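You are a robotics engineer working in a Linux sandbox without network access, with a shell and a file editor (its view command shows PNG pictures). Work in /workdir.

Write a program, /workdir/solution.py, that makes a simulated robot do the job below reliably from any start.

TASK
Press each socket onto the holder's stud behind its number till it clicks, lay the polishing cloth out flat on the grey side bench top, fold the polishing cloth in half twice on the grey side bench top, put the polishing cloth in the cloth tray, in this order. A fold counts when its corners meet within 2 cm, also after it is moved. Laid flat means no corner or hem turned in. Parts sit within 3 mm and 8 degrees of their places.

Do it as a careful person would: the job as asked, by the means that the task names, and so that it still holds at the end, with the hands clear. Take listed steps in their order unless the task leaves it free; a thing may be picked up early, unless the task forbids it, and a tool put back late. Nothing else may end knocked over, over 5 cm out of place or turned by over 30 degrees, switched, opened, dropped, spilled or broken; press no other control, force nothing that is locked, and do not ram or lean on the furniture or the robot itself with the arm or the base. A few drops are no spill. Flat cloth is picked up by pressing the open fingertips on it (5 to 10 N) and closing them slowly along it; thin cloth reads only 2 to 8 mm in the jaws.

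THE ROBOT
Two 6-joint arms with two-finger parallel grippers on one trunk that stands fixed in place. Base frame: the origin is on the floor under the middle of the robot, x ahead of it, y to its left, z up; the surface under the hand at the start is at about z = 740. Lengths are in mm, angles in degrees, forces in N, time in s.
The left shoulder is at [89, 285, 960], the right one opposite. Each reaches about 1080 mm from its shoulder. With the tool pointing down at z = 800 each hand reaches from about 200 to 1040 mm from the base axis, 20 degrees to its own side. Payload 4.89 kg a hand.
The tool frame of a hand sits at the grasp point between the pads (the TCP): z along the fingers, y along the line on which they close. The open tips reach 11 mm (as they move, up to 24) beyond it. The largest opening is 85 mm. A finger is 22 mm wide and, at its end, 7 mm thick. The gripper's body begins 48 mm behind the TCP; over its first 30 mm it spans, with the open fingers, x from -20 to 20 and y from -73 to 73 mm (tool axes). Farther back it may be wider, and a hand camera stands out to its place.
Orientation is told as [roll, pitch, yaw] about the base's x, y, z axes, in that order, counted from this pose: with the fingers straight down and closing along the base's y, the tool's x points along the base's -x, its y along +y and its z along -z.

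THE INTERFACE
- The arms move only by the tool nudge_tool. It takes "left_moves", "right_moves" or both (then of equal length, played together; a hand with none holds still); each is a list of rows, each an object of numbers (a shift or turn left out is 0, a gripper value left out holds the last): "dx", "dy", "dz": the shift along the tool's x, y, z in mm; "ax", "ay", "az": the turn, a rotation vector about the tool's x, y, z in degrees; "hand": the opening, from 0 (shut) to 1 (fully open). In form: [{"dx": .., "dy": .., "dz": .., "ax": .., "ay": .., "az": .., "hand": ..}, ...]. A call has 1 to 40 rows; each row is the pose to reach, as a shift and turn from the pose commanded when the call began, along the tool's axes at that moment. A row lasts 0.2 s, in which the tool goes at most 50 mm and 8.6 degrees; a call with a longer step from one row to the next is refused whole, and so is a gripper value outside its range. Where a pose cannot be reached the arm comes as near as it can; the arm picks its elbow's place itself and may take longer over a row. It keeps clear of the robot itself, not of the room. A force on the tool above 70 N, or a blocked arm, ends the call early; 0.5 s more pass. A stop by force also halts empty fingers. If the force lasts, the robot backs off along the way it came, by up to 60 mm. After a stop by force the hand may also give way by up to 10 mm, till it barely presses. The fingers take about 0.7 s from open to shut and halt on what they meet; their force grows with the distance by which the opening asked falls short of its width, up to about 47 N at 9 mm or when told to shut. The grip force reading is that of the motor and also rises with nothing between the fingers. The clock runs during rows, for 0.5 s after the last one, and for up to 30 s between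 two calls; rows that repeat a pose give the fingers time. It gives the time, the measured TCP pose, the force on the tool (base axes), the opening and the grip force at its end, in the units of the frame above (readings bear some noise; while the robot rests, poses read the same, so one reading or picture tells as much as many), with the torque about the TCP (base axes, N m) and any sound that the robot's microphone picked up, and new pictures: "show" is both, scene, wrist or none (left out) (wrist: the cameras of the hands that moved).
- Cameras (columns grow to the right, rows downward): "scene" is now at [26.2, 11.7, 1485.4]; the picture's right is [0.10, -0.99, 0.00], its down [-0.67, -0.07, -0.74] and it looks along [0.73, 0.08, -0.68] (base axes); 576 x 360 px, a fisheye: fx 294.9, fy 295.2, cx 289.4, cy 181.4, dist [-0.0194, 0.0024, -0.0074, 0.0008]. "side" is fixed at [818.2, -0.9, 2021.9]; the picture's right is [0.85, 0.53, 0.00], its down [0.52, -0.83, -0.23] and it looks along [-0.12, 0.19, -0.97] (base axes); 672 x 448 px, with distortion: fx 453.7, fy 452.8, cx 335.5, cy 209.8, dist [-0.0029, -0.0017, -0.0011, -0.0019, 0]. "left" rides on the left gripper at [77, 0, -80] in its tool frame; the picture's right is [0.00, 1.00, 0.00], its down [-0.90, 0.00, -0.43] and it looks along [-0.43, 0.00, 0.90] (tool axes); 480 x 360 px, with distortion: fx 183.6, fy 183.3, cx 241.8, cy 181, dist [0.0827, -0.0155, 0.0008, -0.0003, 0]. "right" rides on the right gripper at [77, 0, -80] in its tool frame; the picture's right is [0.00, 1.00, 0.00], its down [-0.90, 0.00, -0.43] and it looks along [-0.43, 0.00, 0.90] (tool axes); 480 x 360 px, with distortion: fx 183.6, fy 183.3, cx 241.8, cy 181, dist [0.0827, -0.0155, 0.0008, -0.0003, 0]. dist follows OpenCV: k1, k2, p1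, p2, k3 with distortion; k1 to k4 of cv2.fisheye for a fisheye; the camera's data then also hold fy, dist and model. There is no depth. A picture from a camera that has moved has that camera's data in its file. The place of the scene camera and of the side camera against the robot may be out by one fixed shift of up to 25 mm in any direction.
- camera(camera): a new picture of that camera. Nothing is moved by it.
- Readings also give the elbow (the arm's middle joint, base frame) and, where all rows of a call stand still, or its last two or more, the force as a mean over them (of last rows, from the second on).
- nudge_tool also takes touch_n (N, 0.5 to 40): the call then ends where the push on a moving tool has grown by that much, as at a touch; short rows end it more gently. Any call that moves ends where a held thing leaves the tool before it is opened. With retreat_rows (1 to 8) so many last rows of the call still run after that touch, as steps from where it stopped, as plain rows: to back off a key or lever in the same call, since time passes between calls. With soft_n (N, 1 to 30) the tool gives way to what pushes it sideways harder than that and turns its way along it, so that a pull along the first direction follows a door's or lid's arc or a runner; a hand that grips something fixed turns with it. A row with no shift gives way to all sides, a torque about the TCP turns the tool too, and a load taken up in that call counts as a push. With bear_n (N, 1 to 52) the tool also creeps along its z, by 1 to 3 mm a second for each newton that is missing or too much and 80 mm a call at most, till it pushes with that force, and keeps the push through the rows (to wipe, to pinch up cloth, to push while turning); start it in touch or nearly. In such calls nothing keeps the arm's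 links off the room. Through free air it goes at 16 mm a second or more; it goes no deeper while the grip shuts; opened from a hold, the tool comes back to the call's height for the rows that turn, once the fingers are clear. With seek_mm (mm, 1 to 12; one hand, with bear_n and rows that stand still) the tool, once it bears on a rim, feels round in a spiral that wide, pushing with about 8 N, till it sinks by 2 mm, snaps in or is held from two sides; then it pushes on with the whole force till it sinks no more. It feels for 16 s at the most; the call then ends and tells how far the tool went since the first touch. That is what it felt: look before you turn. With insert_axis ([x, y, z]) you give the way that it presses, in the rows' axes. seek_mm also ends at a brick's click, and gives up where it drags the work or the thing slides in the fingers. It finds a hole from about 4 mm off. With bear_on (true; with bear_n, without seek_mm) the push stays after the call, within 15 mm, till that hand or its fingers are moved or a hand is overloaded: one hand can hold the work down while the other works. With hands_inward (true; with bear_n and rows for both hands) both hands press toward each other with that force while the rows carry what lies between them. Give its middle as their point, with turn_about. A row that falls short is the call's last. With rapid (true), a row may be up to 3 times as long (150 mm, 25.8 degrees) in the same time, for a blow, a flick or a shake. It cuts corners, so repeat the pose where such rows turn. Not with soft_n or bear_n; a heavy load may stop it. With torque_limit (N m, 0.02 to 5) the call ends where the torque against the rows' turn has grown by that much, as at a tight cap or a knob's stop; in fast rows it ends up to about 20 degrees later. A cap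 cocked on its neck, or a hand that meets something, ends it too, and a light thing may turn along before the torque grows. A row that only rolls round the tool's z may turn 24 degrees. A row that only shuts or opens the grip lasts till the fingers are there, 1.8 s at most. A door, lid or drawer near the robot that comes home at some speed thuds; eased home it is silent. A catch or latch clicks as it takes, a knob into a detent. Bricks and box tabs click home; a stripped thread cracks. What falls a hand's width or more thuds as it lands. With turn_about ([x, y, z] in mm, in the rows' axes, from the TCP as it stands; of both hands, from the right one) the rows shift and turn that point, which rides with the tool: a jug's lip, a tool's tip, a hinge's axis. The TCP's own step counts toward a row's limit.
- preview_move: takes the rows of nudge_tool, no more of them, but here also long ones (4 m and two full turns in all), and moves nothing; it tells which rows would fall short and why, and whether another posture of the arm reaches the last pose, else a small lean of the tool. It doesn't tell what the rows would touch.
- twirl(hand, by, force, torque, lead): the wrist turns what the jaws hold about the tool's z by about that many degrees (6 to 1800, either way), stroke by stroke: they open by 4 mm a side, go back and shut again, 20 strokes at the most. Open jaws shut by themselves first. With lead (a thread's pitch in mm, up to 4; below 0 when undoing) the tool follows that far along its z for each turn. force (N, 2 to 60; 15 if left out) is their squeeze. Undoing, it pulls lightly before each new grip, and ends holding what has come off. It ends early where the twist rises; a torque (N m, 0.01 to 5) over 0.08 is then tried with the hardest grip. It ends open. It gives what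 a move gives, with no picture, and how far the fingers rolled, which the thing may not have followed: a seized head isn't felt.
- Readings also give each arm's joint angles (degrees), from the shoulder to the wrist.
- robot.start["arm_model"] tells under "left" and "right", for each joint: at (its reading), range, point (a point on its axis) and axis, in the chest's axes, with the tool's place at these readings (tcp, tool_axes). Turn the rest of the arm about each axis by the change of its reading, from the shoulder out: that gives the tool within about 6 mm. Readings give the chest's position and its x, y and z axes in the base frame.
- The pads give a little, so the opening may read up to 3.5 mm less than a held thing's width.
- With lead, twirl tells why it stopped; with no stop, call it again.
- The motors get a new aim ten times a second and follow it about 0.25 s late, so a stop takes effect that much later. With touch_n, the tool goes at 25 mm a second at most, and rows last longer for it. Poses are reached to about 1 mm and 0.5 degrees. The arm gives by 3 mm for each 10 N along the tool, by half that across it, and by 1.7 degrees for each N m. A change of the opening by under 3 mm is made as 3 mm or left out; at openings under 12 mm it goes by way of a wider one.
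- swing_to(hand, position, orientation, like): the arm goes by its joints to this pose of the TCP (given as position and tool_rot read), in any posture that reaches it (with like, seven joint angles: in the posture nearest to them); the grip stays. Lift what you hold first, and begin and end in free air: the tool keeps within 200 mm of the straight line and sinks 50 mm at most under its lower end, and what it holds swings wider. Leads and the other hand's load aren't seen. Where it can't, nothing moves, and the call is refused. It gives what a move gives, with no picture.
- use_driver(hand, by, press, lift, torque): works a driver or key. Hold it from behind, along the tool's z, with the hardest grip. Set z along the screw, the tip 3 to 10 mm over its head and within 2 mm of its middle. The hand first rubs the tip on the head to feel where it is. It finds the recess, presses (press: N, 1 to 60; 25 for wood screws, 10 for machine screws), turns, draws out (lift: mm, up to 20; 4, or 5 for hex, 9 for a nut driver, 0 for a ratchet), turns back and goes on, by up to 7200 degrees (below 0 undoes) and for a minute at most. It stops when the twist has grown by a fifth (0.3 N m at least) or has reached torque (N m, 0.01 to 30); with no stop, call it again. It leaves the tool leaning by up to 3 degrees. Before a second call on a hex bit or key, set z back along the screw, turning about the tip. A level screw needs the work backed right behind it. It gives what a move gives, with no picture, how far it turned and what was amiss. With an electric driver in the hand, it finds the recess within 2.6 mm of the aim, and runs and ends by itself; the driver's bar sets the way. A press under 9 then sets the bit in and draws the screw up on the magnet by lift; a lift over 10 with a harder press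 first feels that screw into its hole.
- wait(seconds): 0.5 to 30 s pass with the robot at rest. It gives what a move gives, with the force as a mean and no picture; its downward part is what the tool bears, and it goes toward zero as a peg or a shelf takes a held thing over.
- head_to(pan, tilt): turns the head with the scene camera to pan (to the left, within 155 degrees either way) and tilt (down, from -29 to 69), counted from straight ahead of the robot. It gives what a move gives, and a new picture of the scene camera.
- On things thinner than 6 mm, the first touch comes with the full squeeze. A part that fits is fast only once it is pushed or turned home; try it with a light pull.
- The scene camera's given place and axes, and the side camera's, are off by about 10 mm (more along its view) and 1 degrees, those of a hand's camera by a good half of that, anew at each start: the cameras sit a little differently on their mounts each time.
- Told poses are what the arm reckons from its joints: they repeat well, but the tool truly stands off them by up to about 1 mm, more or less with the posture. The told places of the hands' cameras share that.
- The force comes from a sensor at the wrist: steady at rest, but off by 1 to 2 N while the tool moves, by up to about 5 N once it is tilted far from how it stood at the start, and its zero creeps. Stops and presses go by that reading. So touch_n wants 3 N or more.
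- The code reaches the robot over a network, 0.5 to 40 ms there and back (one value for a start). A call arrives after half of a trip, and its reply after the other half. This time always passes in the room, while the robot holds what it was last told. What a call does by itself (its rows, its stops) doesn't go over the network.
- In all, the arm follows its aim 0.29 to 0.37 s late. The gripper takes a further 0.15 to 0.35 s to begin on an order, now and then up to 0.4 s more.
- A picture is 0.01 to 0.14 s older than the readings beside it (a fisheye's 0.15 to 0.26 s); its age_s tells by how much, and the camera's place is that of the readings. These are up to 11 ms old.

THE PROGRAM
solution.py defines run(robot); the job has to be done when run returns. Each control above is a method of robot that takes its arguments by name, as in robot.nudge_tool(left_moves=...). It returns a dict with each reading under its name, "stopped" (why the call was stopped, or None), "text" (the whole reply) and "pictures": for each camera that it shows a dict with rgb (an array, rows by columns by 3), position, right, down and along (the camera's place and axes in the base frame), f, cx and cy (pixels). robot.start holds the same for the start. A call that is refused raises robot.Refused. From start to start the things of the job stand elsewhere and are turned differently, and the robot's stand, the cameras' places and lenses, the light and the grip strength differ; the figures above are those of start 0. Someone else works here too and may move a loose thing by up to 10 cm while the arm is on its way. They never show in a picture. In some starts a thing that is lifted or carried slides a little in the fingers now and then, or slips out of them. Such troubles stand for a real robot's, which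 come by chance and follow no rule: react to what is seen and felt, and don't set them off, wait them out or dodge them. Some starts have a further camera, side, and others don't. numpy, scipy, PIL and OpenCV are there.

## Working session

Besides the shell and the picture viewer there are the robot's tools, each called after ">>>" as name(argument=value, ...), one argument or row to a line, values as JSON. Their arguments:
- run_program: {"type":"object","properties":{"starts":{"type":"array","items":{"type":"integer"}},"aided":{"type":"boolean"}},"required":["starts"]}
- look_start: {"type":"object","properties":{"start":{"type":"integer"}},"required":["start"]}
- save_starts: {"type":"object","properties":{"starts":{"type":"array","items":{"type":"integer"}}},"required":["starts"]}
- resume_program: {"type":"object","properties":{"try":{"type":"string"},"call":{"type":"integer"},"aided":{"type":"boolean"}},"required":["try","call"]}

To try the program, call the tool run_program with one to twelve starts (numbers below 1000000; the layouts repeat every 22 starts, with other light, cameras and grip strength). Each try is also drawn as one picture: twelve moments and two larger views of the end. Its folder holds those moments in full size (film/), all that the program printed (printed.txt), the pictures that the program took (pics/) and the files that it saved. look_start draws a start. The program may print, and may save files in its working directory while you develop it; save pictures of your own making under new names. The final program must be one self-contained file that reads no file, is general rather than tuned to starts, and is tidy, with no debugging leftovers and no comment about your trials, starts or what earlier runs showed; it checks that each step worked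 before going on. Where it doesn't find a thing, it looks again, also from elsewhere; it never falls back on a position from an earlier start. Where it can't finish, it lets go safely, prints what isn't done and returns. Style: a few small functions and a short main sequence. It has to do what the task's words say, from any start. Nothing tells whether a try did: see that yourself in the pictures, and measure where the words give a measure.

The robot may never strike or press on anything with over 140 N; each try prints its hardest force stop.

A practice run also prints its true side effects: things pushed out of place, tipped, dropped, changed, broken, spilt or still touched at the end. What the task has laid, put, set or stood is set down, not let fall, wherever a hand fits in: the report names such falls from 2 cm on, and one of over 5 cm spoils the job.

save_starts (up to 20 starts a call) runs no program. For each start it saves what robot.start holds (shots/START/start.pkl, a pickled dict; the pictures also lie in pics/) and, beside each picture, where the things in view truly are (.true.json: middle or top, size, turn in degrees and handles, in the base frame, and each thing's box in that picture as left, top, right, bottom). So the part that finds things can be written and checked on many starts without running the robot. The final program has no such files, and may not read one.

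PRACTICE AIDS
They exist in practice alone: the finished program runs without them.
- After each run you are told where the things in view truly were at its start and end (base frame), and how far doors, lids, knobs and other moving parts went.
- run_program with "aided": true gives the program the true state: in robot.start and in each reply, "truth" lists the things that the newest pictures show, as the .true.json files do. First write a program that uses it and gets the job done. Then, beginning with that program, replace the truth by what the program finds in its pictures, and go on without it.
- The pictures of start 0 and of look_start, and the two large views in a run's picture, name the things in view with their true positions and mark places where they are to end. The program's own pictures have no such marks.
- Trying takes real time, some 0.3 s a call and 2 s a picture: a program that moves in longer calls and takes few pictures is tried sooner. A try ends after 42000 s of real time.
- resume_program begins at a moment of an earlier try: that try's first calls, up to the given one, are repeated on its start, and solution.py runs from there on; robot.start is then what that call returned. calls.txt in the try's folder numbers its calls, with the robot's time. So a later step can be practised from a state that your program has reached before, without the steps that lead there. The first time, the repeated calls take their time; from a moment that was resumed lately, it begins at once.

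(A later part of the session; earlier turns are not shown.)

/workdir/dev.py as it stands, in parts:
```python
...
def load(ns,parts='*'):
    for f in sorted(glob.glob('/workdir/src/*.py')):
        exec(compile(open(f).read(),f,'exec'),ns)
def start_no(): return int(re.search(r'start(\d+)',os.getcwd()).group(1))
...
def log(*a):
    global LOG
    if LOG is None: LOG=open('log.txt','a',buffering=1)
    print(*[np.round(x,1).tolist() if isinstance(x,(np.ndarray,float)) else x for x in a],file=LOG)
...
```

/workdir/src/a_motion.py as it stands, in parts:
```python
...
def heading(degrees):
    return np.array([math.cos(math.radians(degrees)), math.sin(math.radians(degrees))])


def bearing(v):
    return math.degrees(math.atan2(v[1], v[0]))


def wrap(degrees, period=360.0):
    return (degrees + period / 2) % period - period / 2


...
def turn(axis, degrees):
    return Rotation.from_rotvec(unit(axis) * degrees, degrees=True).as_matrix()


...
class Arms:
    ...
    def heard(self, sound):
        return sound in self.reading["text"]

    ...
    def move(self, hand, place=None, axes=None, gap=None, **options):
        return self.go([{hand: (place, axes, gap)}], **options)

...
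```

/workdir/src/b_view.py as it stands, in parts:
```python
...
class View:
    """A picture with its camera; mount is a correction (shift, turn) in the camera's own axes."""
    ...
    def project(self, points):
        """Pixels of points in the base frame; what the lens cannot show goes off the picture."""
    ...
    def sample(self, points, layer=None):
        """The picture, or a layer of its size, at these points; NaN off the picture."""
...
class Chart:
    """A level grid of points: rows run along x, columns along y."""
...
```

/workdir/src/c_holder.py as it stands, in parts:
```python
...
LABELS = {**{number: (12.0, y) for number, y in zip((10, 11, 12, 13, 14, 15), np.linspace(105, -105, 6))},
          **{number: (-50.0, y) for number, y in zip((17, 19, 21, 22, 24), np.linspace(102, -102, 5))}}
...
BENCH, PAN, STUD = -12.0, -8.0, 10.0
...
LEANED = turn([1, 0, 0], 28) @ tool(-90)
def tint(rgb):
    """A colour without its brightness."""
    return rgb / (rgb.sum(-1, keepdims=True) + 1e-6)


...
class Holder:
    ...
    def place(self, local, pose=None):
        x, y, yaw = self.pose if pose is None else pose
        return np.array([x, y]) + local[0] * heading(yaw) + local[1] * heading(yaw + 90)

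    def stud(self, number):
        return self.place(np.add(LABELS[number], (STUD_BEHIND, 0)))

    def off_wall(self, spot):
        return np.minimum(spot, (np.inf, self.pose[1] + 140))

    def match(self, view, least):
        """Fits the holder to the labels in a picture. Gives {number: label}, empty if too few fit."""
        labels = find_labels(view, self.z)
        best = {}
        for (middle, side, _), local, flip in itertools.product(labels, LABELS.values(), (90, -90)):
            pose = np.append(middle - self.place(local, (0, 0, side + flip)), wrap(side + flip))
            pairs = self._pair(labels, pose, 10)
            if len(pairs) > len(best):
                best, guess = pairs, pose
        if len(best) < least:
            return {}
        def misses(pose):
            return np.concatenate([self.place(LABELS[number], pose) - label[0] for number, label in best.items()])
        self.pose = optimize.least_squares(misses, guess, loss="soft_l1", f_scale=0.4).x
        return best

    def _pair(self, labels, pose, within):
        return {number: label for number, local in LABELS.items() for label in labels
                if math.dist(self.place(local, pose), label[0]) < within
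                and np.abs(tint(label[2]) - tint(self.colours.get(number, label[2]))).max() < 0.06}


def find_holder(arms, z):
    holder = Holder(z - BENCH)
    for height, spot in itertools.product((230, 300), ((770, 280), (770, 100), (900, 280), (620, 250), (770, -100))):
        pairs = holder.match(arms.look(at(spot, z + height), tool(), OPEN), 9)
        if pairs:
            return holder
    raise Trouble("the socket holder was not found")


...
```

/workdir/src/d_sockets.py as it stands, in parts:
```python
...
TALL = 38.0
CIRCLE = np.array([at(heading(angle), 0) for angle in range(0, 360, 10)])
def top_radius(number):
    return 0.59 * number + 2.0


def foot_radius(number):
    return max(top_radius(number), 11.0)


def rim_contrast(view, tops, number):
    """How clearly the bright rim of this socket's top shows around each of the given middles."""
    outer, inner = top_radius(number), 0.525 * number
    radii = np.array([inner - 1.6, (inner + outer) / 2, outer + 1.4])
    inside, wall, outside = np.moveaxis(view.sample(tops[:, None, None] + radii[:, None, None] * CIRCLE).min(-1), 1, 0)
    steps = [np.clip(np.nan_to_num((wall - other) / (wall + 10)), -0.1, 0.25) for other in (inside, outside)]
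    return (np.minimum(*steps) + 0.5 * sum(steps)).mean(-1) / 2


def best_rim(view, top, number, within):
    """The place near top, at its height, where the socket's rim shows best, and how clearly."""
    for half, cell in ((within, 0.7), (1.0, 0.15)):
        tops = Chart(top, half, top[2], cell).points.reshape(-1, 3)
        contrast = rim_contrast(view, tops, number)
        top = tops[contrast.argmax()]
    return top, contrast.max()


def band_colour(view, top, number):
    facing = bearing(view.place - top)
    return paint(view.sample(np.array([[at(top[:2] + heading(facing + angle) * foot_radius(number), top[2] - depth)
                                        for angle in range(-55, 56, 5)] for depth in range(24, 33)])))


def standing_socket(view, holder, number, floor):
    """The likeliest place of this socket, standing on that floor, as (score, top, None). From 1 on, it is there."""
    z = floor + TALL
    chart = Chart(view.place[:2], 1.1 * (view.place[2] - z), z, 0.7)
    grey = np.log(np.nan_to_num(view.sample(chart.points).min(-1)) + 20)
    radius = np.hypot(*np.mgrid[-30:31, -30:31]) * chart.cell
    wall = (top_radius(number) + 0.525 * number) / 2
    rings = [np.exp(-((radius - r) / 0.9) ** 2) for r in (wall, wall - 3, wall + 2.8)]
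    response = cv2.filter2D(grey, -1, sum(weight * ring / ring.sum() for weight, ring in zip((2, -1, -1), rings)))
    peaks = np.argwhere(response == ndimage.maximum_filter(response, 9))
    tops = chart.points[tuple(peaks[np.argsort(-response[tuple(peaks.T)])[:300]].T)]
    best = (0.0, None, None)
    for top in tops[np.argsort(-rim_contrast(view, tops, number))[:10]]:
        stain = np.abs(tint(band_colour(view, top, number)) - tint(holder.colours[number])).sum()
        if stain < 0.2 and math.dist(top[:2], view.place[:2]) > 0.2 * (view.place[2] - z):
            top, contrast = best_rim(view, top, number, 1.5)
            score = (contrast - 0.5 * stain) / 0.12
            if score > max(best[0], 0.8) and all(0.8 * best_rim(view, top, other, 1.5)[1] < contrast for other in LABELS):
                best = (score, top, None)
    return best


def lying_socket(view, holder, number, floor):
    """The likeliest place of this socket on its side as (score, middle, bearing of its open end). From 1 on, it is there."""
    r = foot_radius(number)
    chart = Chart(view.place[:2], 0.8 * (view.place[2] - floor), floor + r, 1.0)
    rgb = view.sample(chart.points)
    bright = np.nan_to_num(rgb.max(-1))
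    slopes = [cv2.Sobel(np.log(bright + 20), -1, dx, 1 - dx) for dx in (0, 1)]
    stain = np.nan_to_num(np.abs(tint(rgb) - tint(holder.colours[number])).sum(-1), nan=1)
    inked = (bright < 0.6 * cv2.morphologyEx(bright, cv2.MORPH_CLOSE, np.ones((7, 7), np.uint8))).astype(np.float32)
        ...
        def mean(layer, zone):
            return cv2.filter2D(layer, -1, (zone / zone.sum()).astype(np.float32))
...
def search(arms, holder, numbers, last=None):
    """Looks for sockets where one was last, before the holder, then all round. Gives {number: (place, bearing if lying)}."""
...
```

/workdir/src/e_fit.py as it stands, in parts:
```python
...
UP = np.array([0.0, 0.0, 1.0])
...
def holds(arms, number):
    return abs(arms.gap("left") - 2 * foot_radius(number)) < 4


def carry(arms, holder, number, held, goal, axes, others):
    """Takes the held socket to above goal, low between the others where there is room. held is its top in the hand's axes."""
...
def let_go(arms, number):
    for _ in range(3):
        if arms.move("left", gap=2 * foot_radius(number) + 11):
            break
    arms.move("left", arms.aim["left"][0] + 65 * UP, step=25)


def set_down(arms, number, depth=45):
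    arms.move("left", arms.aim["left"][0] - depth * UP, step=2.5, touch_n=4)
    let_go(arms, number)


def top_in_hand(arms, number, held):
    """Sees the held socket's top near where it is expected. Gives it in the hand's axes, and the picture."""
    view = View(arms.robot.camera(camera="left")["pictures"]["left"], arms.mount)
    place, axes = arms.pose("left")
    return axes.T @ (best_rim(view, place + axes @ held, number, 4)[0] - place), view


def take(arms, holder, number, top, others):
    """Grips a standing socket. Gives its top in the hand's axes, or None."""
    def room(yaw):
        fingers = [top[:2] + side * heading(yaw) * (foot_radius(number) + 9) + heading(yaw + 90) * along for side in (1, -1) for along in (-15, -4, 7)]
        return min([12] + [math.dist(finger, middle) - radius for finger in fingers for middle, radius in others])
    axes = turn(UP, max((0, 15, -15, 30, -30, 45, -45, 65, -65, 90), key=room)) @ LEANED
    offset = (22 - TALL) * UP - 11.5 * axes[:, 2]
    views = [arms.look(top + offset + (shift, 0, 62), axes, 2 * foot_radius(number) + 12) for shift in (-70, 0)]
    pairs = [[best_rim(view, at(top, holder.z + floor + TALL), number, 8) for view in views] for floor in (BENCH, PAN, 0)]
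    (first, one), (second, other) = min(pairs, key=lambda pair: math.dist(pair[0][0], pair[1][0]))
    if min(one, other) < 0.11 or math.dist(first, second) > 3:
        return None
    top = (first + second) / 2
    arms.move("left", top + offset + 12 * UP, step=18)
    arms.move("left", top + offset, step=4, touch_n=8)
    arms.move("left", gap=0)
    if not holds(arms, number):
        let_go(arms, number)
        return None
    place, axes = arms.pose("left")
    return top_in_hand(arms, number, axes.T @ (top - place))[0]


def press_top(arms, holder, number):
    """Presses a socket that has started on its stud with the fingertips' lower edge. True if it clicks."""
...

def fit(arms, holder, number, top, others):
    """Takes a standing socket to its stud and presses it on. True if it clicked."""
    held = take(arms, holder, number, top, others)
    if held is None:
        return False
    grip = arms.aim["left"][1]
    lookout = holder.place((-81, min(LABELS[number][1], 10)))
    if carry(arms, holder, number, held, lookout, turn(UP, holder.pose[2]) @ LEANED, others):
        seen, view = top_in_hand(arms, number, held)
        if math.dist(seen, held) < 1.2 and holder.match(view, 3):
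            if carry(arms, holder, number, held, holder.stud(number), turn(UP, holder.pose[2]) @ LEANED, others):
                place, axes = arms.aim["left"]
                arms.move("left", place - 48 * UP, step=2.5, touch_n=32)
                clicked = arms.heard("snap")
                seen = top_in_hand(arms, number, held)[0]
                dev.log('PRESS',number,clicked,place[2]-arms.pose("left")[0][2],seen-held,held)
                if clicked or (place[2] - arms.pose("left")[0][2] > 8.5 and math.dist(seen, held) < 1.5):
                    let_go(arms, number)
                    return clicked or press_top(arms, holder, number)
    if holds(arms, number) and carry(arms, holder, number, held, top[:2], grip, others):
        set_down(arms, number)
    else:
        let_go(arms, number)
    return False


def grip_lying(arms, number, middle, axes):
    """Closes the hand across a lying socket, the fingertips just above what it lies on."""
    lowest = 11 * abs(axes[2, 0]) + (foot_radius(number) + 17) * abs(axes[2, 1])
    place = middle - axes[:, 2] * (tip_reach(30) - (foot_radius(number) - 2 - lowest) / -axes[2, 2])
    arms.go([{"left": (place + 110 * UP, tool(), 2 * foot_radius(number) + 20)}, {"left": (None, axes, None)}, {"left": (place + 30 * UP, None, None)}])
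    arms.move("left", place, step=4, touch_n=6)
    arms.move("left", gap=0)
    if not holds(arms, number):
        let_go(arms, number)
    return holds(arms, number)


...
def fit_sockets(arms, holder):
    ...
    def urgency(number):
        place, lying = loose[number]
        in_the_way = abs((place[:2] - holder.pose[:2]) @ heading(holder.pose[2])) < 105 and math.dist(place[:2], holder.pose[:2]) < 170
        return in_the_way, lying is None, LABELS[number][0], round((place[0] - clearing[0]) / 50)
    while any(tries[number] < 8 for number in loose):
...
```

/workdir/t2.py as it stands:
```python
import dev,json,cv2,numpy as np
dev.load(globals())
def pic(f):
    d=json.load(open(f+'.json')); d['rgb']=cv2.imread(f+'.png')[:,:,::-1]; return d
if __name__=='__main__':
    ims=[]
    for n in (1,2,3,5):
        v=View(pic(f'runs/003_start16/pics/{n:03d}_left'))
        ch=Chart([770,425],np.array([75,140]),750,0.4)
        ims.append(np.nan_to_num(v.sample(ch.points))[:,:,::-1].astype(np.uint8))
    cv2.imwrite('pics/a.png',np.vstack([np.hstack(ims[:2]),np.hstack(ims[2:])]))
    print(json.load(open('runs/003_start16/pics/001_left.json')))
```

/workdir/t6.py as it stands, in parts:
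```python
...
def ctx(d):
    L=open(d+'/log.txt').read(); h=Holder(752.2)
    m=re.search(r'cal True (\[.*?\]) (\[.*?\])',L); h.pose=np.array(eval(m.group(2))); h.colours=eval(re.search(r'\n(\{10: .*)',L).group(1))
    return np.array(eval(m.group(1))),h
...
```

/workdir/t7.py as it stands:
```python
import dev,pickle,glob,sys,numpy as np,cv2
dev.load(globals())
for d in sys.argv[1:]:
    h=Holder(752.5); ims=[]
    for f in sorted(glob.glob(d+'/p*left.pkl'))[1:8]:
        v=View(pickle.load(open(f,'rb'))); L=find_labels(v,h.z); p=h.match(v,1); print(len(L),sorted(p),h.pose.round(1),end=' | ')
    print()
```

```bash
cd /workdir && sed -n '/^NEXT 10 \[619/,/^NEXT 10 \[786/p' runs/012_start3/log.txt | grep -v -E 'camera|CLOTH' | sed -E 's/ r\[[^]]*\]//; s/nudge_ //; s/stops so far[^|]*\|?//; s/, /,/g; s/\([0-9]+s\) //; s/\(left hand\): the force on the tool//' | cut -c1-130; python3 - <<'E'
import pickle,glob
for d in ('012_start3','012_start16'):
    last={}
    for f in sorted(glob.glob(f'runs/{d}/p*left.pkl')):
        p=pickle.load(open(f,'rb'))
        for t in p['truth']:
            if t['name'] in('socket holder','draining pan'):
                c=t['centre'][:2]
                if t['name'] in last and max(abs(c[0]-last[t['name']][0]),abs(c[1]-last[t['name']][1]))>2: print(d,f[-12:-9],t['name'][-6:],last[t['name']],c,end=' ; ')
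                last[t['name']]=c
    print()
E
```

```text
NEXT 10 [619.9,398.9,782.2] None
#95 look t=136.5 L[550.7,394.1,836.5] F[0.4,-0.3,1.1] g32.8/0 
#97 look t=137.8 L[620.1,393.9,837.1] F[-0.8,0.0,1.1] g32.8/0 
#99 take t=139.2 L[620.7,393.9,787.0] F[-0.2,-0.6,1.2] g32.8/0 
#100 take t=140.5 L[620.4,394.0,775.1] F[0.1,-0.3,1.4] g32.8/0 touch_n=8 
#101 take t=142.0 L[620.4,393.9,775.1] F[-0.1,-0.4,1.4] g0.0/34 
#102 let_go t=143.5 L[620.4,393.9,775.1] F[0.1,-0.3,1.2] g32.8/0 
#103 let_go t=144.8 L[620.8,393.8,839.8] F[-0.4,-0.2,0.7] g32.8/0 
#104 look t=146.3 L[576.6,304.2,845.8] F[0.0,-0.1,1.1] g60.0/0 
#106 look t=147.9 L[666.7,374.2,845.9] F[-0.8,-0.6,1.1] g60.0/0 
NEXT 10 [689.6,372.8,782.2] None
#108 look t=149.4 L[620.7,367.5,836.6] F[0.0,-0.7,1.2] g34.0/0 
#110 look t=150.8 L[690.7,368.2,836.9] F[-0.8,0.0,0.8] g34.0/0 
#112 take t=152.2 L[690.7,368.1,787.4] F[-0.1,-0.3,1.6] g34.0/0 
#113 take t=153.5 L[690.7,367.9,775.6] F[0.0,-0.5,1.2] g34.0/0 touch_n=8 
#114 take t=154.8 L[690.8,367.9,775.5] F[0.0,-0.6,1.3] g22.0/43 
#116 carry t=156.8 L[742.4,328.7,804.4] F[-1.1,-2.5,10.8] g0.0/32 
#117 let_go t=158.9 L[742.4,328.4,804.5] F[-0.3,0.1,0.7] g32.8/0 
#118 let_go t=160.2 L[741.4,330.4,864.0] F[-0.2,-0.1,0.2] g32.8/0 
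#119 look t=161.7 L[696.7,240.8,845.9] F[-0.3,0.0,0.6] g60.0/0 
#121 look t=163.3 L[787.5,311.2,846.2] F[-0.3,-0.2,0.7] g60.0/0 
NEXT 10 [805.9,223.9,790.2] None
#123 look t=165.0 L[736.2,218.9,845.6] F[0.2,0.3,1.0] g34.0/0 
#125 look t=166.4 L[806.1,218.9,845.4] F[-0.8,0.0,0.7] g34.0/0 
#127 look t=167.9 L[761.5,129.2,845.9] F[0.1,-0.2,1.2] g60.0/0 
#129 look t=169.5 L[851.6,199.2,846.6] F[0.0,-0.6,0.8] g60.0/0 
NEXT 10 [786.0,217.4,790.2] None
012_start3 146 ng pan [650.0, 350.0] [656.0, 350.0] ; 012_start3 148 ng pan [656.0, 350.0] [664.0, 348.0] ; 012_start3 154 ng pan [664.0, 348.0] [659.0, 349.0] ; 012_start3 239 holder [821.0, 324.0] [808.0, 333.0] ; 
012_start16 185 holder [770.0, 426.0] [747.0, 446.0] ; 012_start16 200 holder [747.0, 446.0] [759.0, 453.0] ; 012_start16 618 ng pan [601.0, 450.0] [588.0, 444.0] ; 
```

```bash
cd /workdir && cat > t8.py <<'E'
import dev,pickle,glob,sys,re,numpy as np,cv2
dev.load(globals())
d=sys.argv[1]; L=open(d+'/log.txt').read()
ims=[]
for blk in L.split('\nNEXT ')[1:]:
    n=int(blk.split()[0]); ks=re.findall(r'#(\d+) camera top_in_hand',blk)
    if len(ks)<2: continue
    P=[pickle.load(open(f'{d}/p{int(k):03d}_left.pkl','rb')) for k in ks]
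    name=dict(zip((10,11,12,13,14,15,17,19,21,22,24),'ten eleven twelve thirteen fourteen fifteen seventeen nineteen twenty-one twenty-two twenty-four'.split()))[n]+' millimetre socket'
    out=[]
    for k,p in zip(ks,P):
        m=re.findall(r'L(\[[^]]*\]) r',blk[:blk.index(f'#{k} camera')])[-1]; tcp=np.array(eval(m))
        t=[t for t in p['truth'] if t['name']==name]
        out.append((np.round(t[0]['centre']-tcp,0).astype(int).tolist(),t[0]['tilt']) if t else None)
    print(n,ks[0],str(out).replace(', ',','))
    col=[cv2.resize(p['rgb'][185:275,195:290,::-1],None,fx=1.5,fy=1.5,interpolation=cv2.INTER_CUBIC) for p in P]
    col+=[np.zeros_like(col[0])]*(3-len(col)); cv2.putText(col[0],f'{n} {ks[0]}',(2,12),0,0.45,(0,255,0)); ims.append(np.vstack(col[:3]))
ims+=[np.zeros_like(ims[0])]*(-len(ims)%11)
cv2.imwrite('pics/a.png',np.vstack([np.hstack(ims[i:i+11]) for i in range(0,len(ims),11)]))
E
python3 t8.py runs/012_start3
```

```text
11 36 [([0,6,-14],0),([1,7,-13],0),([0,6,-7],0)]
13 51 [([0,6,-13],0),([0,6,-13],0),([1,5,-9],0)]
14 66 [([0,5,-12],0),([0,4,-12],0),([0,7,-2],14)]
14 87 [([0,6,-13],0),([0,5,-13],0),([0,6,-7],0)]
10 146 [([1,6,-11],1),([0,6,-13],9)]
10 164 [([1,5,-18],2),([0,6,-18],5),([1,6,-16],0)]
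12 187 [([0,4,-15],0),([0,5,-15],0)]
12 205 [([0,6,-13],0),([0,7,-14],0),([0,7,-10],0)]
15 228 [([0,6,-11],0),([-1,5,-11],0),([0,8,-9],16)]
15 249 [([0,7,-13],0),([0,6,-13],0),([1,7,-8],0)]
21 272 [([0,6,-16],0),([0,5,-15],0)]
17 298 [([0,6,-14],0),([1,6,-14],0),([1,6,-14],0)]
21 313 [([0,5,-12],0),([0,5,-12],0),([1,8,-9],20)]
24 334 [([0,6,-13],0),([0,5,-14],0),([1,6,-6],0)]
21 349 [([0,4,-11],0),([1,4,-12],0),([1,7,-8],21)]
21 370 [([0,7,-14],0),([0,6,-14],0),([1,6,-14],0)]
19 385 [([0,4,-13],0),([0,5,-13],0)]
22 403 [([0,6,-14],0),([1,6,-14],0),([0,6,-13],0)]
19 418 [([0,8,-13],0),([1,7,-12],0)]
19 436 [([0,6,-13],0),([0,6,-13],0),([1,6,-13],0)]
```

View /workdir/pics/a.png

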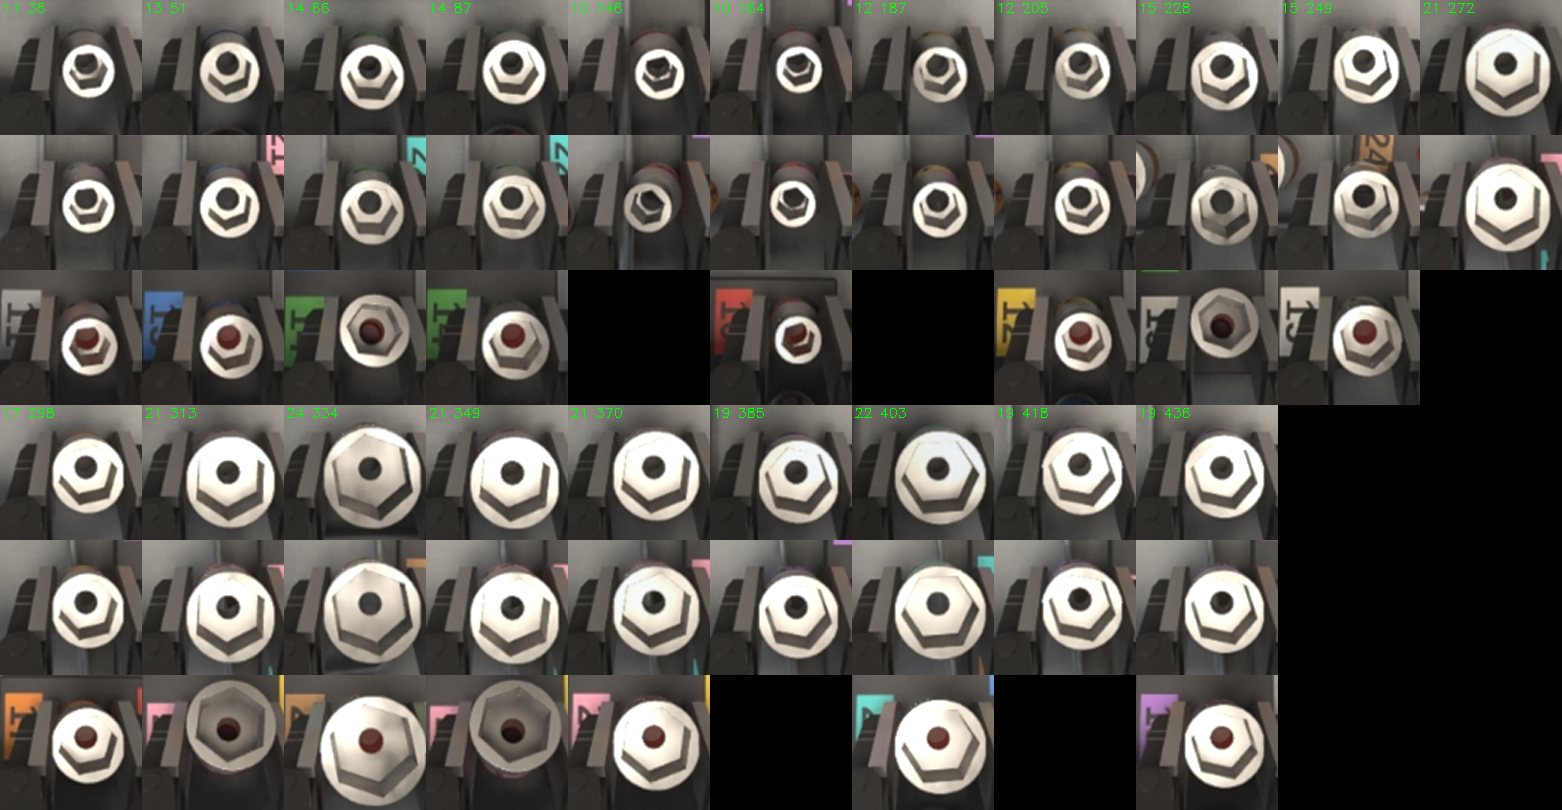

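```bash
cd /workdir && python3 - <<'E'
s=open('src/d_sockets.py').read()
a=s.index("def rim_contrast"); b=s.index("def band_colour")
s=s[:a]+'''def rim_contrast(view, tops, number):
    """How much brighter than its surround a rim of this socket's size is, about each of the given middles."""
    radii = top_radius(number) + np.array([-1.1, 1.3])
    wall, outside = np.moveaxis(view.sample(tops[:, None, None] + radii[:, None, None] * CIRCLE).min(-1), 1, 0)
    return np.clip(np.nan_to_num((wall - outside) / (wall + 10)), -0.2, 0.2).mean(-1)


def fit_rim(view, top, number, within=2.0):
    """Fits a circle to the edge of the socket's top near the given place. Gives its middle, and how much of it fits (0 to 1)."""
    tops = Chart(top, within, top[2], 0.8).points.reshape(-1, 3)
    top = tops[rim_contrast(view, tops, number).argmax()]
    radii = top_radius(number) + np.arange(-2.5, 2.6, 0.2)
    grey = np.nan_to_num(view.sample(top + radii[:, None, None] * CIRCLE).min(-1)) + 10
    fall = -ndimage.gaussian_filter1d(grey, 2, axis=0, order=1, mode="nearest")
    edge = radii[fall.argmax(0)] - top_radius(number)
    sharp = fall.max(0) / grey.mean(0) > 0.012
    terms = np.column_stack([CIRCLE[:, :2], np.ones(len(CIRCLE))])
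    circle = np.zeros(3)
    for spread in (1.0, 0.6, 0.4, 0.4):
        weights = sharp / (1 + ((edge - terms @ circle) / spread) ** 4) + 1e-3
        circle = np.linalg.lstsq(terms * weights[:, None], edge * weights, rcond=None)[0]
    fit_rim.last=circle[2]
    return top + at(circle, 0), weights.mean() * (abs(circle[2]) < 0.9)


'''+s[b:]
a=s.index("    wall = (top_radius(number) + 0.525"); b=s.index("def lying_socket")
s=s[:a]+'''    wall, outside = (np.exp(-((radius - top_radius(number) - step) / 0.9) ** 2) for step in (-1.1, 1.3))
    response = cv2.filter2D(grey, -1, wall / wall.sum() - outside / outside.sum())
    peaks = np.argwhere(response == ndimage.maximum_filter(response, 7))
    tops = chart.points[tuple(peaks[np.argsort(-response[tuple(peaks.T)])[:400]].T)]
    best = (0.0, None, None)
    for top in tops[np.argsort(-rim_contrast(view, tops, number))[:12]]:
        stain = np.abs(tint(band_colour(view, top, number)) - tint(holder.colours[number])).sum()
        if stain < 0.2 and math.dist(top[:2], view.place[:2]) > 0.2 * (view.place[2] - z):
            top, share = fit_rim(view, top, number)
            best = max(best, ((share - stain) / 0.65, top, None), key=lambda seen: seen[0])
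    return best


'''+s[b:]
open('src/d_sockets.py','w').write(s)
s=open('src/c_holder.py').read()
a=s.index("        best = {}\n"); b=s.index("        def misses(pose)")
s=s[:a]+'''        guesses = [np.append(middle - self.place(local, (0, 0, side + flip)), wrap(side + flip))
                   for (middle, side, _), local, flip in itertools.product(labels, LABELS.values(), (90, -90))]
        fits = [self._refine(self._pair(labels, guess, 12), guess) for guess in guesses if len(self._pair(labels, guess, 12)) >= least]
        pose = max(fits, key=lambda fit: len(self._pair(labels, fit, 2.5)), default=None)
        if pose is None or len(self._pair(labels, pose, 2.5)) < least:
            return {}
        self.pose = pose
        return self._pair(labels, pose, 2.5)

'''+s[s.index("    def _pair"):]
s=s.replace('''    def _pair''','''    def _refine(self, pairs, guess):
        def misses(pose):
            return np.concatenate([self.place(LABELS[number], pose) - label[0] for number, label in pairs.items()])
        return optimize.least_squares(misses, guess, loss="soft_l1", f_scale=0.4).x

    def _pair''')
a=s.index("        guesses = ["); b=s.index("    def _refine")
s=s[:a]+'''        best = (least - 1.5, None)
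        for (first, second), (one, other) in itertools.product(itertools.combinations(labels, 2), itertools.permutations(LABELS, 2)):
            span, local = second[0] - first[0], np.subtract(LABELS[other], LABELS[one])
            yaw = wrap(bearing(span) - bearing(local))
            if abs(math.hypot(*span) / math.hypot(*local) - 1) < 0.06 and abs(wrap(first[1] - yaw - 90, 180)) < 8 and math.hypot(*local) > 60:
                pose = np.append((first[0] + second[0]) / 2 - self.place(np.add(LABELS[one], LABELS[other]) / 2, (0, 0, yaw)), yaw)
                best = max(best, (sum(label[3] for label in self._pair(labels, pose).values()), pose), key=lambda fit: fit[0])
        pairs = {} if best[1] is None else self._pair(labels, best[1])
        if len(pairs) < least:
            return {}
        def misses(pose):
            return np.concatenate([self.place(LABELS[number], pose) - label[0] for number, label in pairs.items()])
        self.pose = optimize.least_squares(misses, best[1], loss="soft_l1", f_scale=0.4).x
        return pairs

    def _pair(self, labels, pose):
        """The labels that lie where this pose has them, each with how well it does."""
        off = np.linalg.norm(np.array([self.place(local, pose) for local in LABELS.values()])[:, None] - [label[0] for label in labels], axis=-1)
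        return {number: (*labels[row.argmin()], 1 - (row.min() / 9) ** 2) for number, row in zip(LABELS, off) if row.min() < 7
                and (number not in self.colours or np.abs(tint(labels[row.argmin()][2]) - tint(self.colours[number])).max() < 0.06)}


'''+s[s.index("def find_holder"):]
open('src/c_holder.py','w').write(s)
E
sed -i 's/h.pose.round(1)/h.pose.round().astype(int)/; s/sorted(p)/len(p)/' t7.py; time python3 t7.py runs/012_start1 runs/012_start2
cat > t9.py <<'E'
from t6 import *
import random,sys
NAMES=dict(zip((10,11,12,13,14,15,17,19,21,22,24),'ten eleven twelve thirteen fourteen fifteen seventeen nineteen twenty-one twenty-two twenty-four'.split()))
random.seed(0); A=[]; B=[]; miss=0; tot=0
for d in ('012_start3','012_start16','010_start2'):
    d='runs/'+d; m,h=ctx(d); fs=sorted(glob.glob(d+'/p*left.pkl'))
    known={}
    for k,f in enumerate(fs):
        p=pickle.load(open(f,'rb')); known.update({t['name']:t for t in p['truth']})
        if k<9 or k%(8 if '012' in d else 4) or p['position'][2]<925: continue
        v=View(p,m); T={t['name']:t for t in p['truth']}
        for n in NAMES:
            t=T.get(NAMES[n]+' millimetre socket'); 
            R=[standing_socket(v,h,n,h.z+fl) for fl in (PAN,0)]; s,top,_=max(R,key=lambda r:r[0])
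            t0=known[NAMES[n]+' millimetre socket']
            if top is not None and math.dist(top[:2],t0['centre'][:2])>12:
                if s>0.85: B.append((round(s,2),n,f[5:-9],top.round().tolist()))
            if t and t['tilt']<3 and t['centre'][2]<772:
                c=np.array(t['centre'])+[0,0,19]; ang=math.dist(c[:2],v.place[:2])/(v.place[2]-c[2]); px=v.project(c[None])[0]
                if 15<px[1]<200 and 15<px[0]<465 and ang<1:
                    top2,sh=fit_rim(v,c,n); A.append((n,ang,sh,fit_rim.last,*(top2-c)[:2],s if top is not None and math.dist(top[:2],c[:2])<8 else 0))
A=np.array(A); np.set_printoptions(precision=2,suppress=True,linewidth=160)
for n in NAMES:
    a=A[A[:,0]==n]; o=a[a[:,1]>0.25]; print(n,len(a),'share',np.percentile(a[:,2],[10,50]),'dr',np.percentile(a[:,3],[10,50,90]),'score',np.percentile(o[:,6],[10,30,50]))
print(sorted(B)[::-1][:10])
E
time python3 t9.py
```

```text
11 11 [865 424   0] | 11 11 [870 420   0] | 10 10 [866 425   0] | 9 9 [867 430   0] | 8 8 [869 431   0] | 10 10 [868 431   0] | 11 11 [868 429   0] | 
11 11 [817 421   0] | 11 11 [823 419   0] | 11 11 [817 421   0] | 9 9 [817 427   0] | 8 8 [819 428   0] | 9 9 [818 428   0] | 11 11 [818 428   0] | 
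10 4 share [0.97 0.98] dr [-0.23 -0.15 -0.12] score [0.25 0.76 1.26]
11 2 share [0.95 0.97] dr [-0.2  -0.18 -0.16] score [1.38 1.4  1.42]
12 4 share [0.68 0.88] dr [-0.16 -0.14 -0.12] score [1.09 1.11 1.24]
13 1 share [0.98 0.98] dr [-0.07 -0.07 -0.07] score [1.4 1.4 1.4]
14 1 share [0.98 0.98] dr [-0.09 -0.09 -0.09] score [1.47 1.47 1.47]
15 11 share [0.95 0.97] dr [-0.18 -0.15 -0.11] score [1.43 1.45 1.47]
17 22 share [0.79 0.91] dr [-0.21 -0.13 -0.05] score [0.8  1.21 1.26]
19 8 share [0.64 0.88] dr [-0.22 -0.16 -0.1 ] score [0.52 1.18 1.29]
21 7 share [0.75 0.92] dr [-0.2  -0.12 -0.07] score [0.62 1.3  1.36]
22 12 share [0.49 0.76] dr [-0.16 -0.07 -0.02] score [0.7  0.84 1.08]
24 2 share [0.89 0.93] dr [-0.11 -0.09 -0.07] score [1.34 1.37 1.39]
[(np.float64(1.4), 15, '012_start3/p220', [688.0, 325.0, 790.0]), (np.float64(1.37), 21, '012_start3/p220', [689.0, 233.0, 790.0]), (np.float64(1.29), 21, '012_start16/p313', [628.0, 325.0, 790.0]), (np.float64(1.25), 19, '012_start3/p156', [692.0, 418.0, 790.0]), (np.float64(1.25), 11, '012_start3/p199', [625.0, 254.0, 790.0]), (np.float64(1.24), 21, '012_start16/p243', [623.0, 330.0, 790.0]), (np.float64(1.22), 21, '012_start16/p275', [623.0, 330.0, 790.0]), (np.float64(1.22), 21, '012_start16/p211', [623.0, 330.0, 790.0]), (np.float64(1.21), 21, '012_start16/p259', [623.0, 330.0, 790.0]), (np.float64(1.2), 21, '012_start16/p385', [573.0, 547.0, 790.0])]
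real	0m4.144s
user	0m3.876s
sys	0m0.461s

real	0m42.457s
user	0m40.543s
sys	0m3.247s
```

```bash
cd /workdir && python3 - <<'E'
s=open('src/c_holder.py').read()
s=s.replace('''    def off_wall''','''    def covers(self, xy, margin=0.0):
        return all(abs((xy[:2] - self.pose[:2]) @ heading(self.pose[2] + angle)) < half + margin for angle, half in ((0, 62), (90, 126)))

    def off_wall''')
open('src/c_holder.py','w').write(s)
s=open('src/d_sockets.py').read()
s=s.replace("    fit_rim.last=circle[2]\n","").replace("(abs(circle[2]) < 0.9)","(abs(circle[2]) < 0.7)").replace("return 0.59 * number + 2.0","return 0.59 * number + 1.85")
s=s.replace("if stain < 0.2 and math.dist","if stain < 0.2 and holder.covers(top) == (floor == holder.z) and math.dist")
open('src/d_sockets.py','w').write(s)
s=open('src/e_fit.py').read()
s=s.replace("best_rim(view, place + axes @ held, number, 4)","fit_rim(view, place + axes @ held, number, 5)")
s=s.replace("[[best_rim(view, at(top, holder.z + floor + TALL), number, 8) for view in views] for floor in (BENCH, PAN, 0)]","[[fit_rim(view, at(top, holder.z + floor + TALL), number, 8) for view in views] for floor in ((0,) if holder.covers(top) else (BENCH, PAN))]")
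s=s.replace("    if min(one, other) < 0.11 or math.dist(first, second) > 3:","    dev.log('TAKE',first,second,one*100,other*100)\n    if min(one, other) < 0.45 or math.dist(first, second) > 4:")
s=s.replace("in_the_way = abs((place[:2] - holder.pose[:2]) @ heading(holder.pose[2])) < 105 and math.dist(place[:2], holder.pose[:2]) < 170\n        return in_the_way,","return holder.covers(place, 35),")
a=s.index("def fit(arms"); b=s.index("def grip_lying")
s=s[:a]+'''def start_on_stud(arms, home):
    """Lowers the held socket lightly, shifting it when it lands on the stud's top. home is the hand's place with the socket on."""
    heights = []
    for k,shift in enumerate([(0, 0), (0, 1.8), (0, -1.8), (1.8, 0), (-1.8, 0), (0, 3.5), (0, -3.5)]):
        arms.go([{"left": (arms.aim["left"][0] + 3 * UP * bool(heights), None, None)}, {"left": (home + at(shift, STUD + 4), None, None)}], step=5)
        arms.move("left", home + at(shift, -5), step=1.5, touch_n=7)
        heights.append(arms.pose("left")[0][2] - home[2])
        dev.log('PROBE',shift,arms.pose("left")[0]-home,arms.force('left'))
        if heights[-1] < STUD - 0.5 or heights[-1] < heights[0] - 1.2:
            return True
    return False


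def press_on(arms, holder, number):
    """Presses the socket home, in the grip as long as that cannot slip, then from above. True if it clicks."""
    for force in (15, 21)[:1+dev.start_no()%2]:
        z=arms.pose("left")[0]
        arms.move("left", arms.aim["left"][0] - 30 * UP, step=2, touch_n=force)
        dev.log('PRESS',number,force,arms.heard("snap"),arms.pose("left")[0]-z)
        if arms.heard("snap"):
            let_go(arms, number)
            return True
    let_go(arms, number)
    z=press_top(arms, holder, number)
    dev.log('TOP',z)
    return z


def fit(arms, holder, number, top, others):
    """Takes a standing socket to its stud and presses it on. True if it clicked."""
    held = take(arms, holder, number, top, others)
    if held is None:
        return False
    grip = arms.aim["left"][1]
    lookout = holder.place((-81, min(LABELS[number][1], 10)))
    if carry(arms, holder, number, held, lookout, turn(UP, holder.pose[2]) @ LEANED, others):
        seen, view = top_in_hand(arms, number, held)
        dev.log('HELD',held,seen-held)
        if math.dist(seen, held) < 1.5 and holder.match(view, 3):
            axes = turn(UP, holder.pose[2]) @ LEANED
            if carry(arms, holder, number, seen, holder.stud(number), axes, others):
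                if start_on_stud(arms, at(holder.stud(number), holder.z + TALL) - axes @ seen + {12:(0,-2.6,0),21:(-2.6,0,0),19:(0,2,0)}.get(number,(0,0,0))):
                    return press_on(arms, holder, number)
    if holds(arms, number) and carry(arms, holder, number, held, top[:2], grip, others):
        set_down(arms, number)
    else:
        let_go(arms, number)
    return False


'''+s[b:]
s=s.replace('''    for _ in range(3):
        if arms.move("left", gap=2 * foot_radius(number) + 11):
            break
    arms.move("left", arms.aim["left"][0] + 65 * UP, step=25)
''','''    for _ in range(3):
        if arms.gap("left") < 2 or arms.move("left", gap=2 * foot_radius(number) + 11):
            break
    arms.move("left", arms.aim["left"][0] + 65 * UP, step=25)
''')
open('src/e_fit.py','w').write(s)
E
cat > sl.py <<'E'
import sys,re,glob
for d in sorted(glob.glob('runs/'+sys.argv[1]+'*')):
    print('==',d,open(d+'/printed.txt').read()[-200:].strip()); out=''
    for l in open(d+'/log.txt'):
        l=l.strip().replace(', ',',')
        if re.match(sys.argv[2] if len(sys.argv)>2 else 'NEXT|TAKE|HELD|PROBE|PRESS|TOP|LYING',l): out+=('\n' if l.startswith('NEXT') else ' ')+l.replace(' None','').replace('NEXT ','')
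        elif re.search('passed its|left the|leant|blocked|pop|thud',l): out+=' !'+' '.join(l.split()[0:3:2])+re.search('passed its.{15}|left the|leant|blocked|pop|thud',l).group(0)
    print(out)
E
```

```text
(no output)
```

>>> run_program(
  starts=[1,16,2,3],
  aided=true,
)

```text
start 1: the program ran to its end; ended at 512 s after 321 calls; force stops 0; side effects: none; picture: runs/013_start1/film.png
truly, at the start (base frame, mm): ten millimetre socket middle [670.0, 499.0, 763.0], turned -90.0 degrees; eleven millimetre socket middle [730.0, 475.0, 763.0], turned -53.0 degrees; twelve millimetre socket middle [670.0, 353.0, 763.0], turned -16.0 degrees; thirteen millimetre socket middle [748.0, 382.0, 755.0], turned 107.0 degrees; fourteen millimetre socket middle [730.0, 572.0, 763.0], turned 58.0 degrees; fifteen millimetre socket middle [670.0, 402.0, 763.0], turned 95.0 degrees; seventeen millimetre socket middle [730.0, 426.0, 763.0], turned 132.0 degrees; nineteen millimetre socket middle [670.0, 450.0, 763.0], turned 169.0 degrees; twenty-one millimetre socket middle [730.0, 523.0, 763.0], turned -154.0 degrees; twenty-two millimetre socket middle [670.0, 547.0, 763.0], turned -117.0 degrees; twenty-four millimetre socket middle [730.0, 329.0, 763.0], turned -80.0 degrees; polishing cloth middle [800.0, 58.0, 760.0], its own corners [[809.0, 188.0, 741.0], [790.0, 68.0, 741.0], [742.0, -65.0, 741.0], [789.0, -46.0, 752.0]], 20% lying open; grey side bench top top [913.0, 145.0, 740.0], turned -90.0 degrees; cloth tray inside top [772.0, -231.0, 744.0], turned -77.0 degrees; cloth tray middle [772.0, -231.0, 757.0], turned -77.0 degrees; draining pan middle [700.0, 450.0, 746.0], turned -90.0 degrees
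truly, at the end (base frame, mm): ten millimetre socket middle [913.0, 523.0, 771.0], turned -90.0 degrees; eleven millimetre socket middle [913.0, 481.0, 771.0], turned -53.0 degrees; twelve millimetre socket middle [913.0, 439.0, 771.0], turned -12.0 degrees; thirteen millimetre socket middle [914.0, 397.0, 772.0], turned -77.0 degrees; fourteen millimetre socket middle [913.0, 355.0, 772.0], turned 58.0 degrees; fifteen millimetre socket middle [913.0, 313.0, 771.0], turned 102.0 degrees; seventeen millimetre socket middle [851.0, 520.0, 771.0], turned 117.0 degrees; nineteen millimetre socket middle [707.0, 411.0, 757.0], turned -90.0 degrees; twenty-one millimetre socket middle [851.0, 418.0, 771.0], turned -154.0 degrees; twenty-two millimetre socket middle [851.0, 367.0, 771.0], turned -116.0 degrees; twenty-four millimetre socket middle [851.0, 316.0, 771.0], turned -79.0 degrees; polishing cloth middle [800.0, 58.0, 760.0], its own corners [[809.0, 188.0, 741.0], [790.0, 68.0, 741.0], [742.0, -65.0, 741.0], [789.0, -46.0, 752.0]], 20% lying open; grey side bench top top [913.0, 145.0, 740.0], turned -90.0 degrees; cloth tray inside top [772.0, -231.0, 744.0], turned -77.0 degrees; socket holder middle [873.0, 418.0, 751.0], turned -90.0 degrees; draining pan middle [699.0, 451.0, 746.0], turned -90.0 degrees
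[19]

start 16: the program ran to its end; ended at 1117 s after 790 calls; force stops 0; side effects: sk pan on the floor; sk on the floor; sk on the floor; sk on the floor; sk on the floor; sk on the floor; picture: runs/013_start16/film.png
truly, at the start (base frame, mm): ten millimetre socket middle [570.0, 499.0, 763.0], turned -90.0 degrees; eleven millimetre socket middle [630.0, 475.0, 763.0], turned -53.0 degrees; twelve millimetre socket middle [570.0, 354.0, 763.0], turned -16.0 degrees; thirteen millimetre socket middle [630.0, 378.0, 763.0], turned 21.0 degrees; fourteen millimetre socket middle [630.0, 572.0, 763.0], turned 58.0 degrees; fifteen millimetre socket middle [570.0, 402.0, 763.0], turned 95.0 degrees; seventeen millimetre socket middle [630.0, 426.0, 763.0], turned 132.0 degrees; nineteen millimetre socket middle [560.0, 446.0, 757.0], turned -75.0 degrees; twenty-one millimetre socket middle [630.0, 523.0, 763.0], turned -154.0 degrees; twenty-two millimetre socket middle [570.0, 548.0, 763.0], turned -117.0 degrees; twenty-four millimetre socket middle [630.0, 329.0, 763.0], turned -80.0 degrees; polishing cloth middle [698.0, 61.0, 762.0], its own corners [[709.0, 188.0, 741.0], [690.0, 68.0, 741.0], [638.0, -51.0, 749.0], [656.0, -25.0, 756.0]], 18% lying open; grey side bench top top [813.0, 145.0, 740.0], turned -90.0 degrees; cloth tray inside top [680.0, -194.0, 744.0], turned -110.0 degrees; draining pan middle [600.0, 450.0, 746.0], turned -90.0 degrees; socket holder middle [770.0, 425.0, 751.0], turned -90.0 degrees
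truly, at the end (base frame, mm): ten millimetre socket middle [564.0, 523.0, 771.0], turned -79.0 degrees; eleven millimetre socket middle [571.0, 482.0, 771.0], turned -42.0 degrees; twelve millimetre socket middle [689.0, 445.0, 759.0], turned -12.0 degrees; thirteen millimetre socket middle [587.0, 399.0, 771.0], turned 32.0 degrees; fourteen millimetre socket middle [594.0, 358.0, 771.0], turned 69.0 degrees; fifteen millimetre socket middle [614.0, 484.0, 11.0], turned -149.0 degrees; seventeen millimetre socket middle [-265.0, 434.0, 19.0], turned 11.0 degrees; nineteen millimetre socket middle [101.0, 483.0, 13.0], turned 164.0 degrees; twenty-one millimetre socket middle [225.0, 515.0, 19.0], turned -170.0 degrees; twenty-two millimetre socket middle [-79.0, 527.0, 19.0], turned 171.0 degrees; twenty-four millimetre socket middle [738.0, 140.0, 16.0], turned -71.0 degrees; polishing cloth middle [698.0, 61.0, 762.0], its own corners [[709.0, 188.0, 741.0], [690.0, 68.0, 741.0], [638.0, -51.0, 749.0], [656.0, -25.0, 756.0]], 18% lying open; grey side bench top top [813.0, 145.0, 740.0], turned -90.0 degrees; cloth tray inside top [680.0, -194.0, 744.0], turned -110.0 degrees; socket holder middle [544.0, 413.0, 751.0], turned -79.0 degrees; cloth tray middle [680.0, -194.0, 757.0], turned -110.0 degrees
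[12, 15, 17, 19, 21, 22, 24]

start 2: the program ran to its end; ended at 328 s after 236 calls; force stops 0; side effects: none; picture: runs/013_start2/film.png
truly, at the start (base frame, mm): ten millimetre socket middle [620.0, 499.0, 763.0], turned -90.0 degrees; eleven millimetre socket middle [680.0, 475.0, 763.0], turned -53.0 degrees; twelve millimetre socket middle [620.0, 353.0, 763.0], turned -16.0 degrees; thirteen millimetre socket middle [680.0, 378.0, 763.0], turned 21.0 degrees; fourteen millimetre socket middle [680.0, 572.0, 763.0], turned 58.0 degrees; fifteen millimetre socket middle [620.0, 402.0, 763.0], turned 95.0 degrees; seventeen millimetre socket middle [680.0, 426.0, 763.0], turned 132.0 degrees; nineteen millimetre socket middle [620.0, 450.0, 763.0], turned 169.0 degrees; twenty-one millimetre socket middle [680.0, 523.0, 763.0], turned -154.0 degrees; twenty-two millimetre socket middle [620.0, 547.0, 763.0], turned -117.0 degrees; twenty-four millimetre socket middle [680.0, 329.0, 763.0], turned -80.0 degrees; polishing cloth middle [742.0, 70.0, 763.0], its own corners [[759.0, 188.0, 741.0], [739.0, 68.0, 741.0], [687.0, -33.0, 779.0], [702.0, 130.0, 750.0]], 20% lying open; grey side bench top top [863.0, 145.0, 740.0], turned -90.0 degrees; cloth tray inside top [733.0, -155.0, 744.0], turned -94.0 degrees; cloth tray middle [733.0, -155.0, 757.0], turned -94.0 degrees; draining pan middle [650.0, 450.0, 746.0], turned -90.0 degrees
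truly, at the end (base frame, mm): ten millimetre socket middle [860.0, 530.0, 771.0], turned -90.0 degrees; eleven millimetre socket middle [860.0, 488.0, 771.0], turned -53.0 degrees; twelve millimetre socket middle [860.0, 446.0, 771.0], turned -15.0 degrees; thirteen millimetre socket middle [860.0, 404.0, 771.0], turned 20.0 degrees; fourteen millimetre socket middle [860.0, 362.0, 772.0], turned 58.0 degrees; fifteen millimetre socket middle [860.0, 320.0, 771.0], turned 95.0 degrees; seventeen millimetre socket middle [798.0, 527.0, 771.0], turned 132.0 degrees; nineteen millimetre socket middle [798.0, 476.0, 771.0], turned 168.0 degrees; twenty-one millimetre socket middle [798.0, 425.0, 771.0], turned -154.0 degrees; twenty-two millimetre socket middle [798.0, 374.0, 771.0], turned -117.0 degrees; twenty-four millimetre socket middle [798.0, 323.0, 771.0], turned -79.0 degrees; polishing cloth middle [742.0, 70.0, 763.0], its own corners [[759.0, 188.0, 741.0], [739.0, 68.0, 741.0], [687.0, -33.0, 779.0], [702.0, 130.0, 750.0]], 20% lying open; grey side bench top top [863.0, 145.0, 740.0], turned -90.0 degrees; cloth tray inside top [733.0, -155.0, 744.0], turned -94.0 degrees; socket holder middle [820.0, 425.0, 751.0], turned -90.0 degrees; draining pan middle [650.0, 450.0, 746.0], turned -90.0 degrees
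[]

start 3: the program ran to its end; ended at 584 s after 429 calls; force stops 0; side effects: none; picture: runs/013_start3/film.png
truly, at the start (base frame, mm): ten millimetre socket middle [620.0, 399.0, 763.0], turned -90.0 degrees; eleven millimetre socket middle [680.0, 375.0, 763.0], turned -53.0 degrees; twelve millimetre socket middle [620.0, 253.0, 763.0], turned -16.0 degrees; thirteen millimetre socket middle [680.0, 278.0, 763.0], turned 21.0 degrees; fourteen millimetre socket middle [680.0, 472.0, 763.0], turned 58.0 degrees; fifteen millimetre socket middle [620.0, 302.0, 763.0], turned 95.0 degrees; seventeen millimetre socket middle [680.0, 326.0, 763.0], turned 132.0 degrees; nineteen millimetre socket middle [620.0, 350.0, 763.0], turned 169.0 degrees; twenty-one millimetre socket middle [680.0, 423.0, 763.0], turned -154.0 degrees; twenty-two millimetre socket middle [620.0, 447.0, 763.0], turned -117.0 degrees; twenty-four millimetre socket middle [680.0, 229.0, 763.0], turned -80.0 degrees; polishing cloth middle [750.0, -42.0, 760.0], its own corners [[759.0, 88.0, 741.0], [740.0, -32.0, 741.0], [692.0, -165.0, 741.0], [739.0, -146.0, 752.0]], 20% lying open; grey side bench top top [863.0, 45.0, 740.0], turned -90.0 degrees; cloth tray inside top [737.0, -315.0, 744.0], turned -102.0 degrees; draining pan middle [650.0, 350.0, 746.0], turned -90.0 degrees; cloth tray middle [737.0, -315.0, 757.0], turned -102.0 degrees
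truly, at the end (base frame, mm): ten millimetre socket middle [861.0, 430.0, 771.0], turned -90.0 degrees; eleven millimetre socket middle [861.0, 388.0, 771.0], turned -53.0 degrees; twelve millimetre socket middle [651.0, 351.0, 763.0], turned -90.0 degrees; thirteen millimetre socket middle [861.0, 304.0, 771.0], turned 21.0 degrees; fourteen millimetre socket middle [861.0, 262.0, 771.0], turned 58.0 degrees; fifteen millimetre socket middle [861.0, 220.0, 771.0], turned 7.0 degrees; seventeen millimetre socket middle [798.0, 427.0, 772.0], turned 123.0 degrees; nineteen millimetre socket middle [799.0, 376.0, 771.0], turned 170.0 degrees; twenty-one millimetre socket middle [799.0, 325.0, 771.0], turned -152.0 degrees; twenty-two millimetre socket middle [799.0, 274.0, 771.0], turned -115.0 degrees; twenty-four millimetre socket middle [799.0, 223.0, 771.0], turned -79.0 degrees; polishing cloth middle [750.0, -42.0, 760.0], its own corners [[759.0, 88.0, 741.0], [740.0, -32.0, 741.0], [692.0, -165.0, 741.0], [739.0, -146.0, 752.0]], 20% lying open; grey side bench top top [863.0, 45.0, 740.0], turned -90.0 degrees; cloth tray inside top [737.0, -315.0, 744.0], turned -102.0 degrees; socket holder middle [821.0, 325.0, 751.0], turned -90.0 degrees; draining pan middle [676.0, 364.0, 746.0], turned -88.0 degrees
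[12]
```

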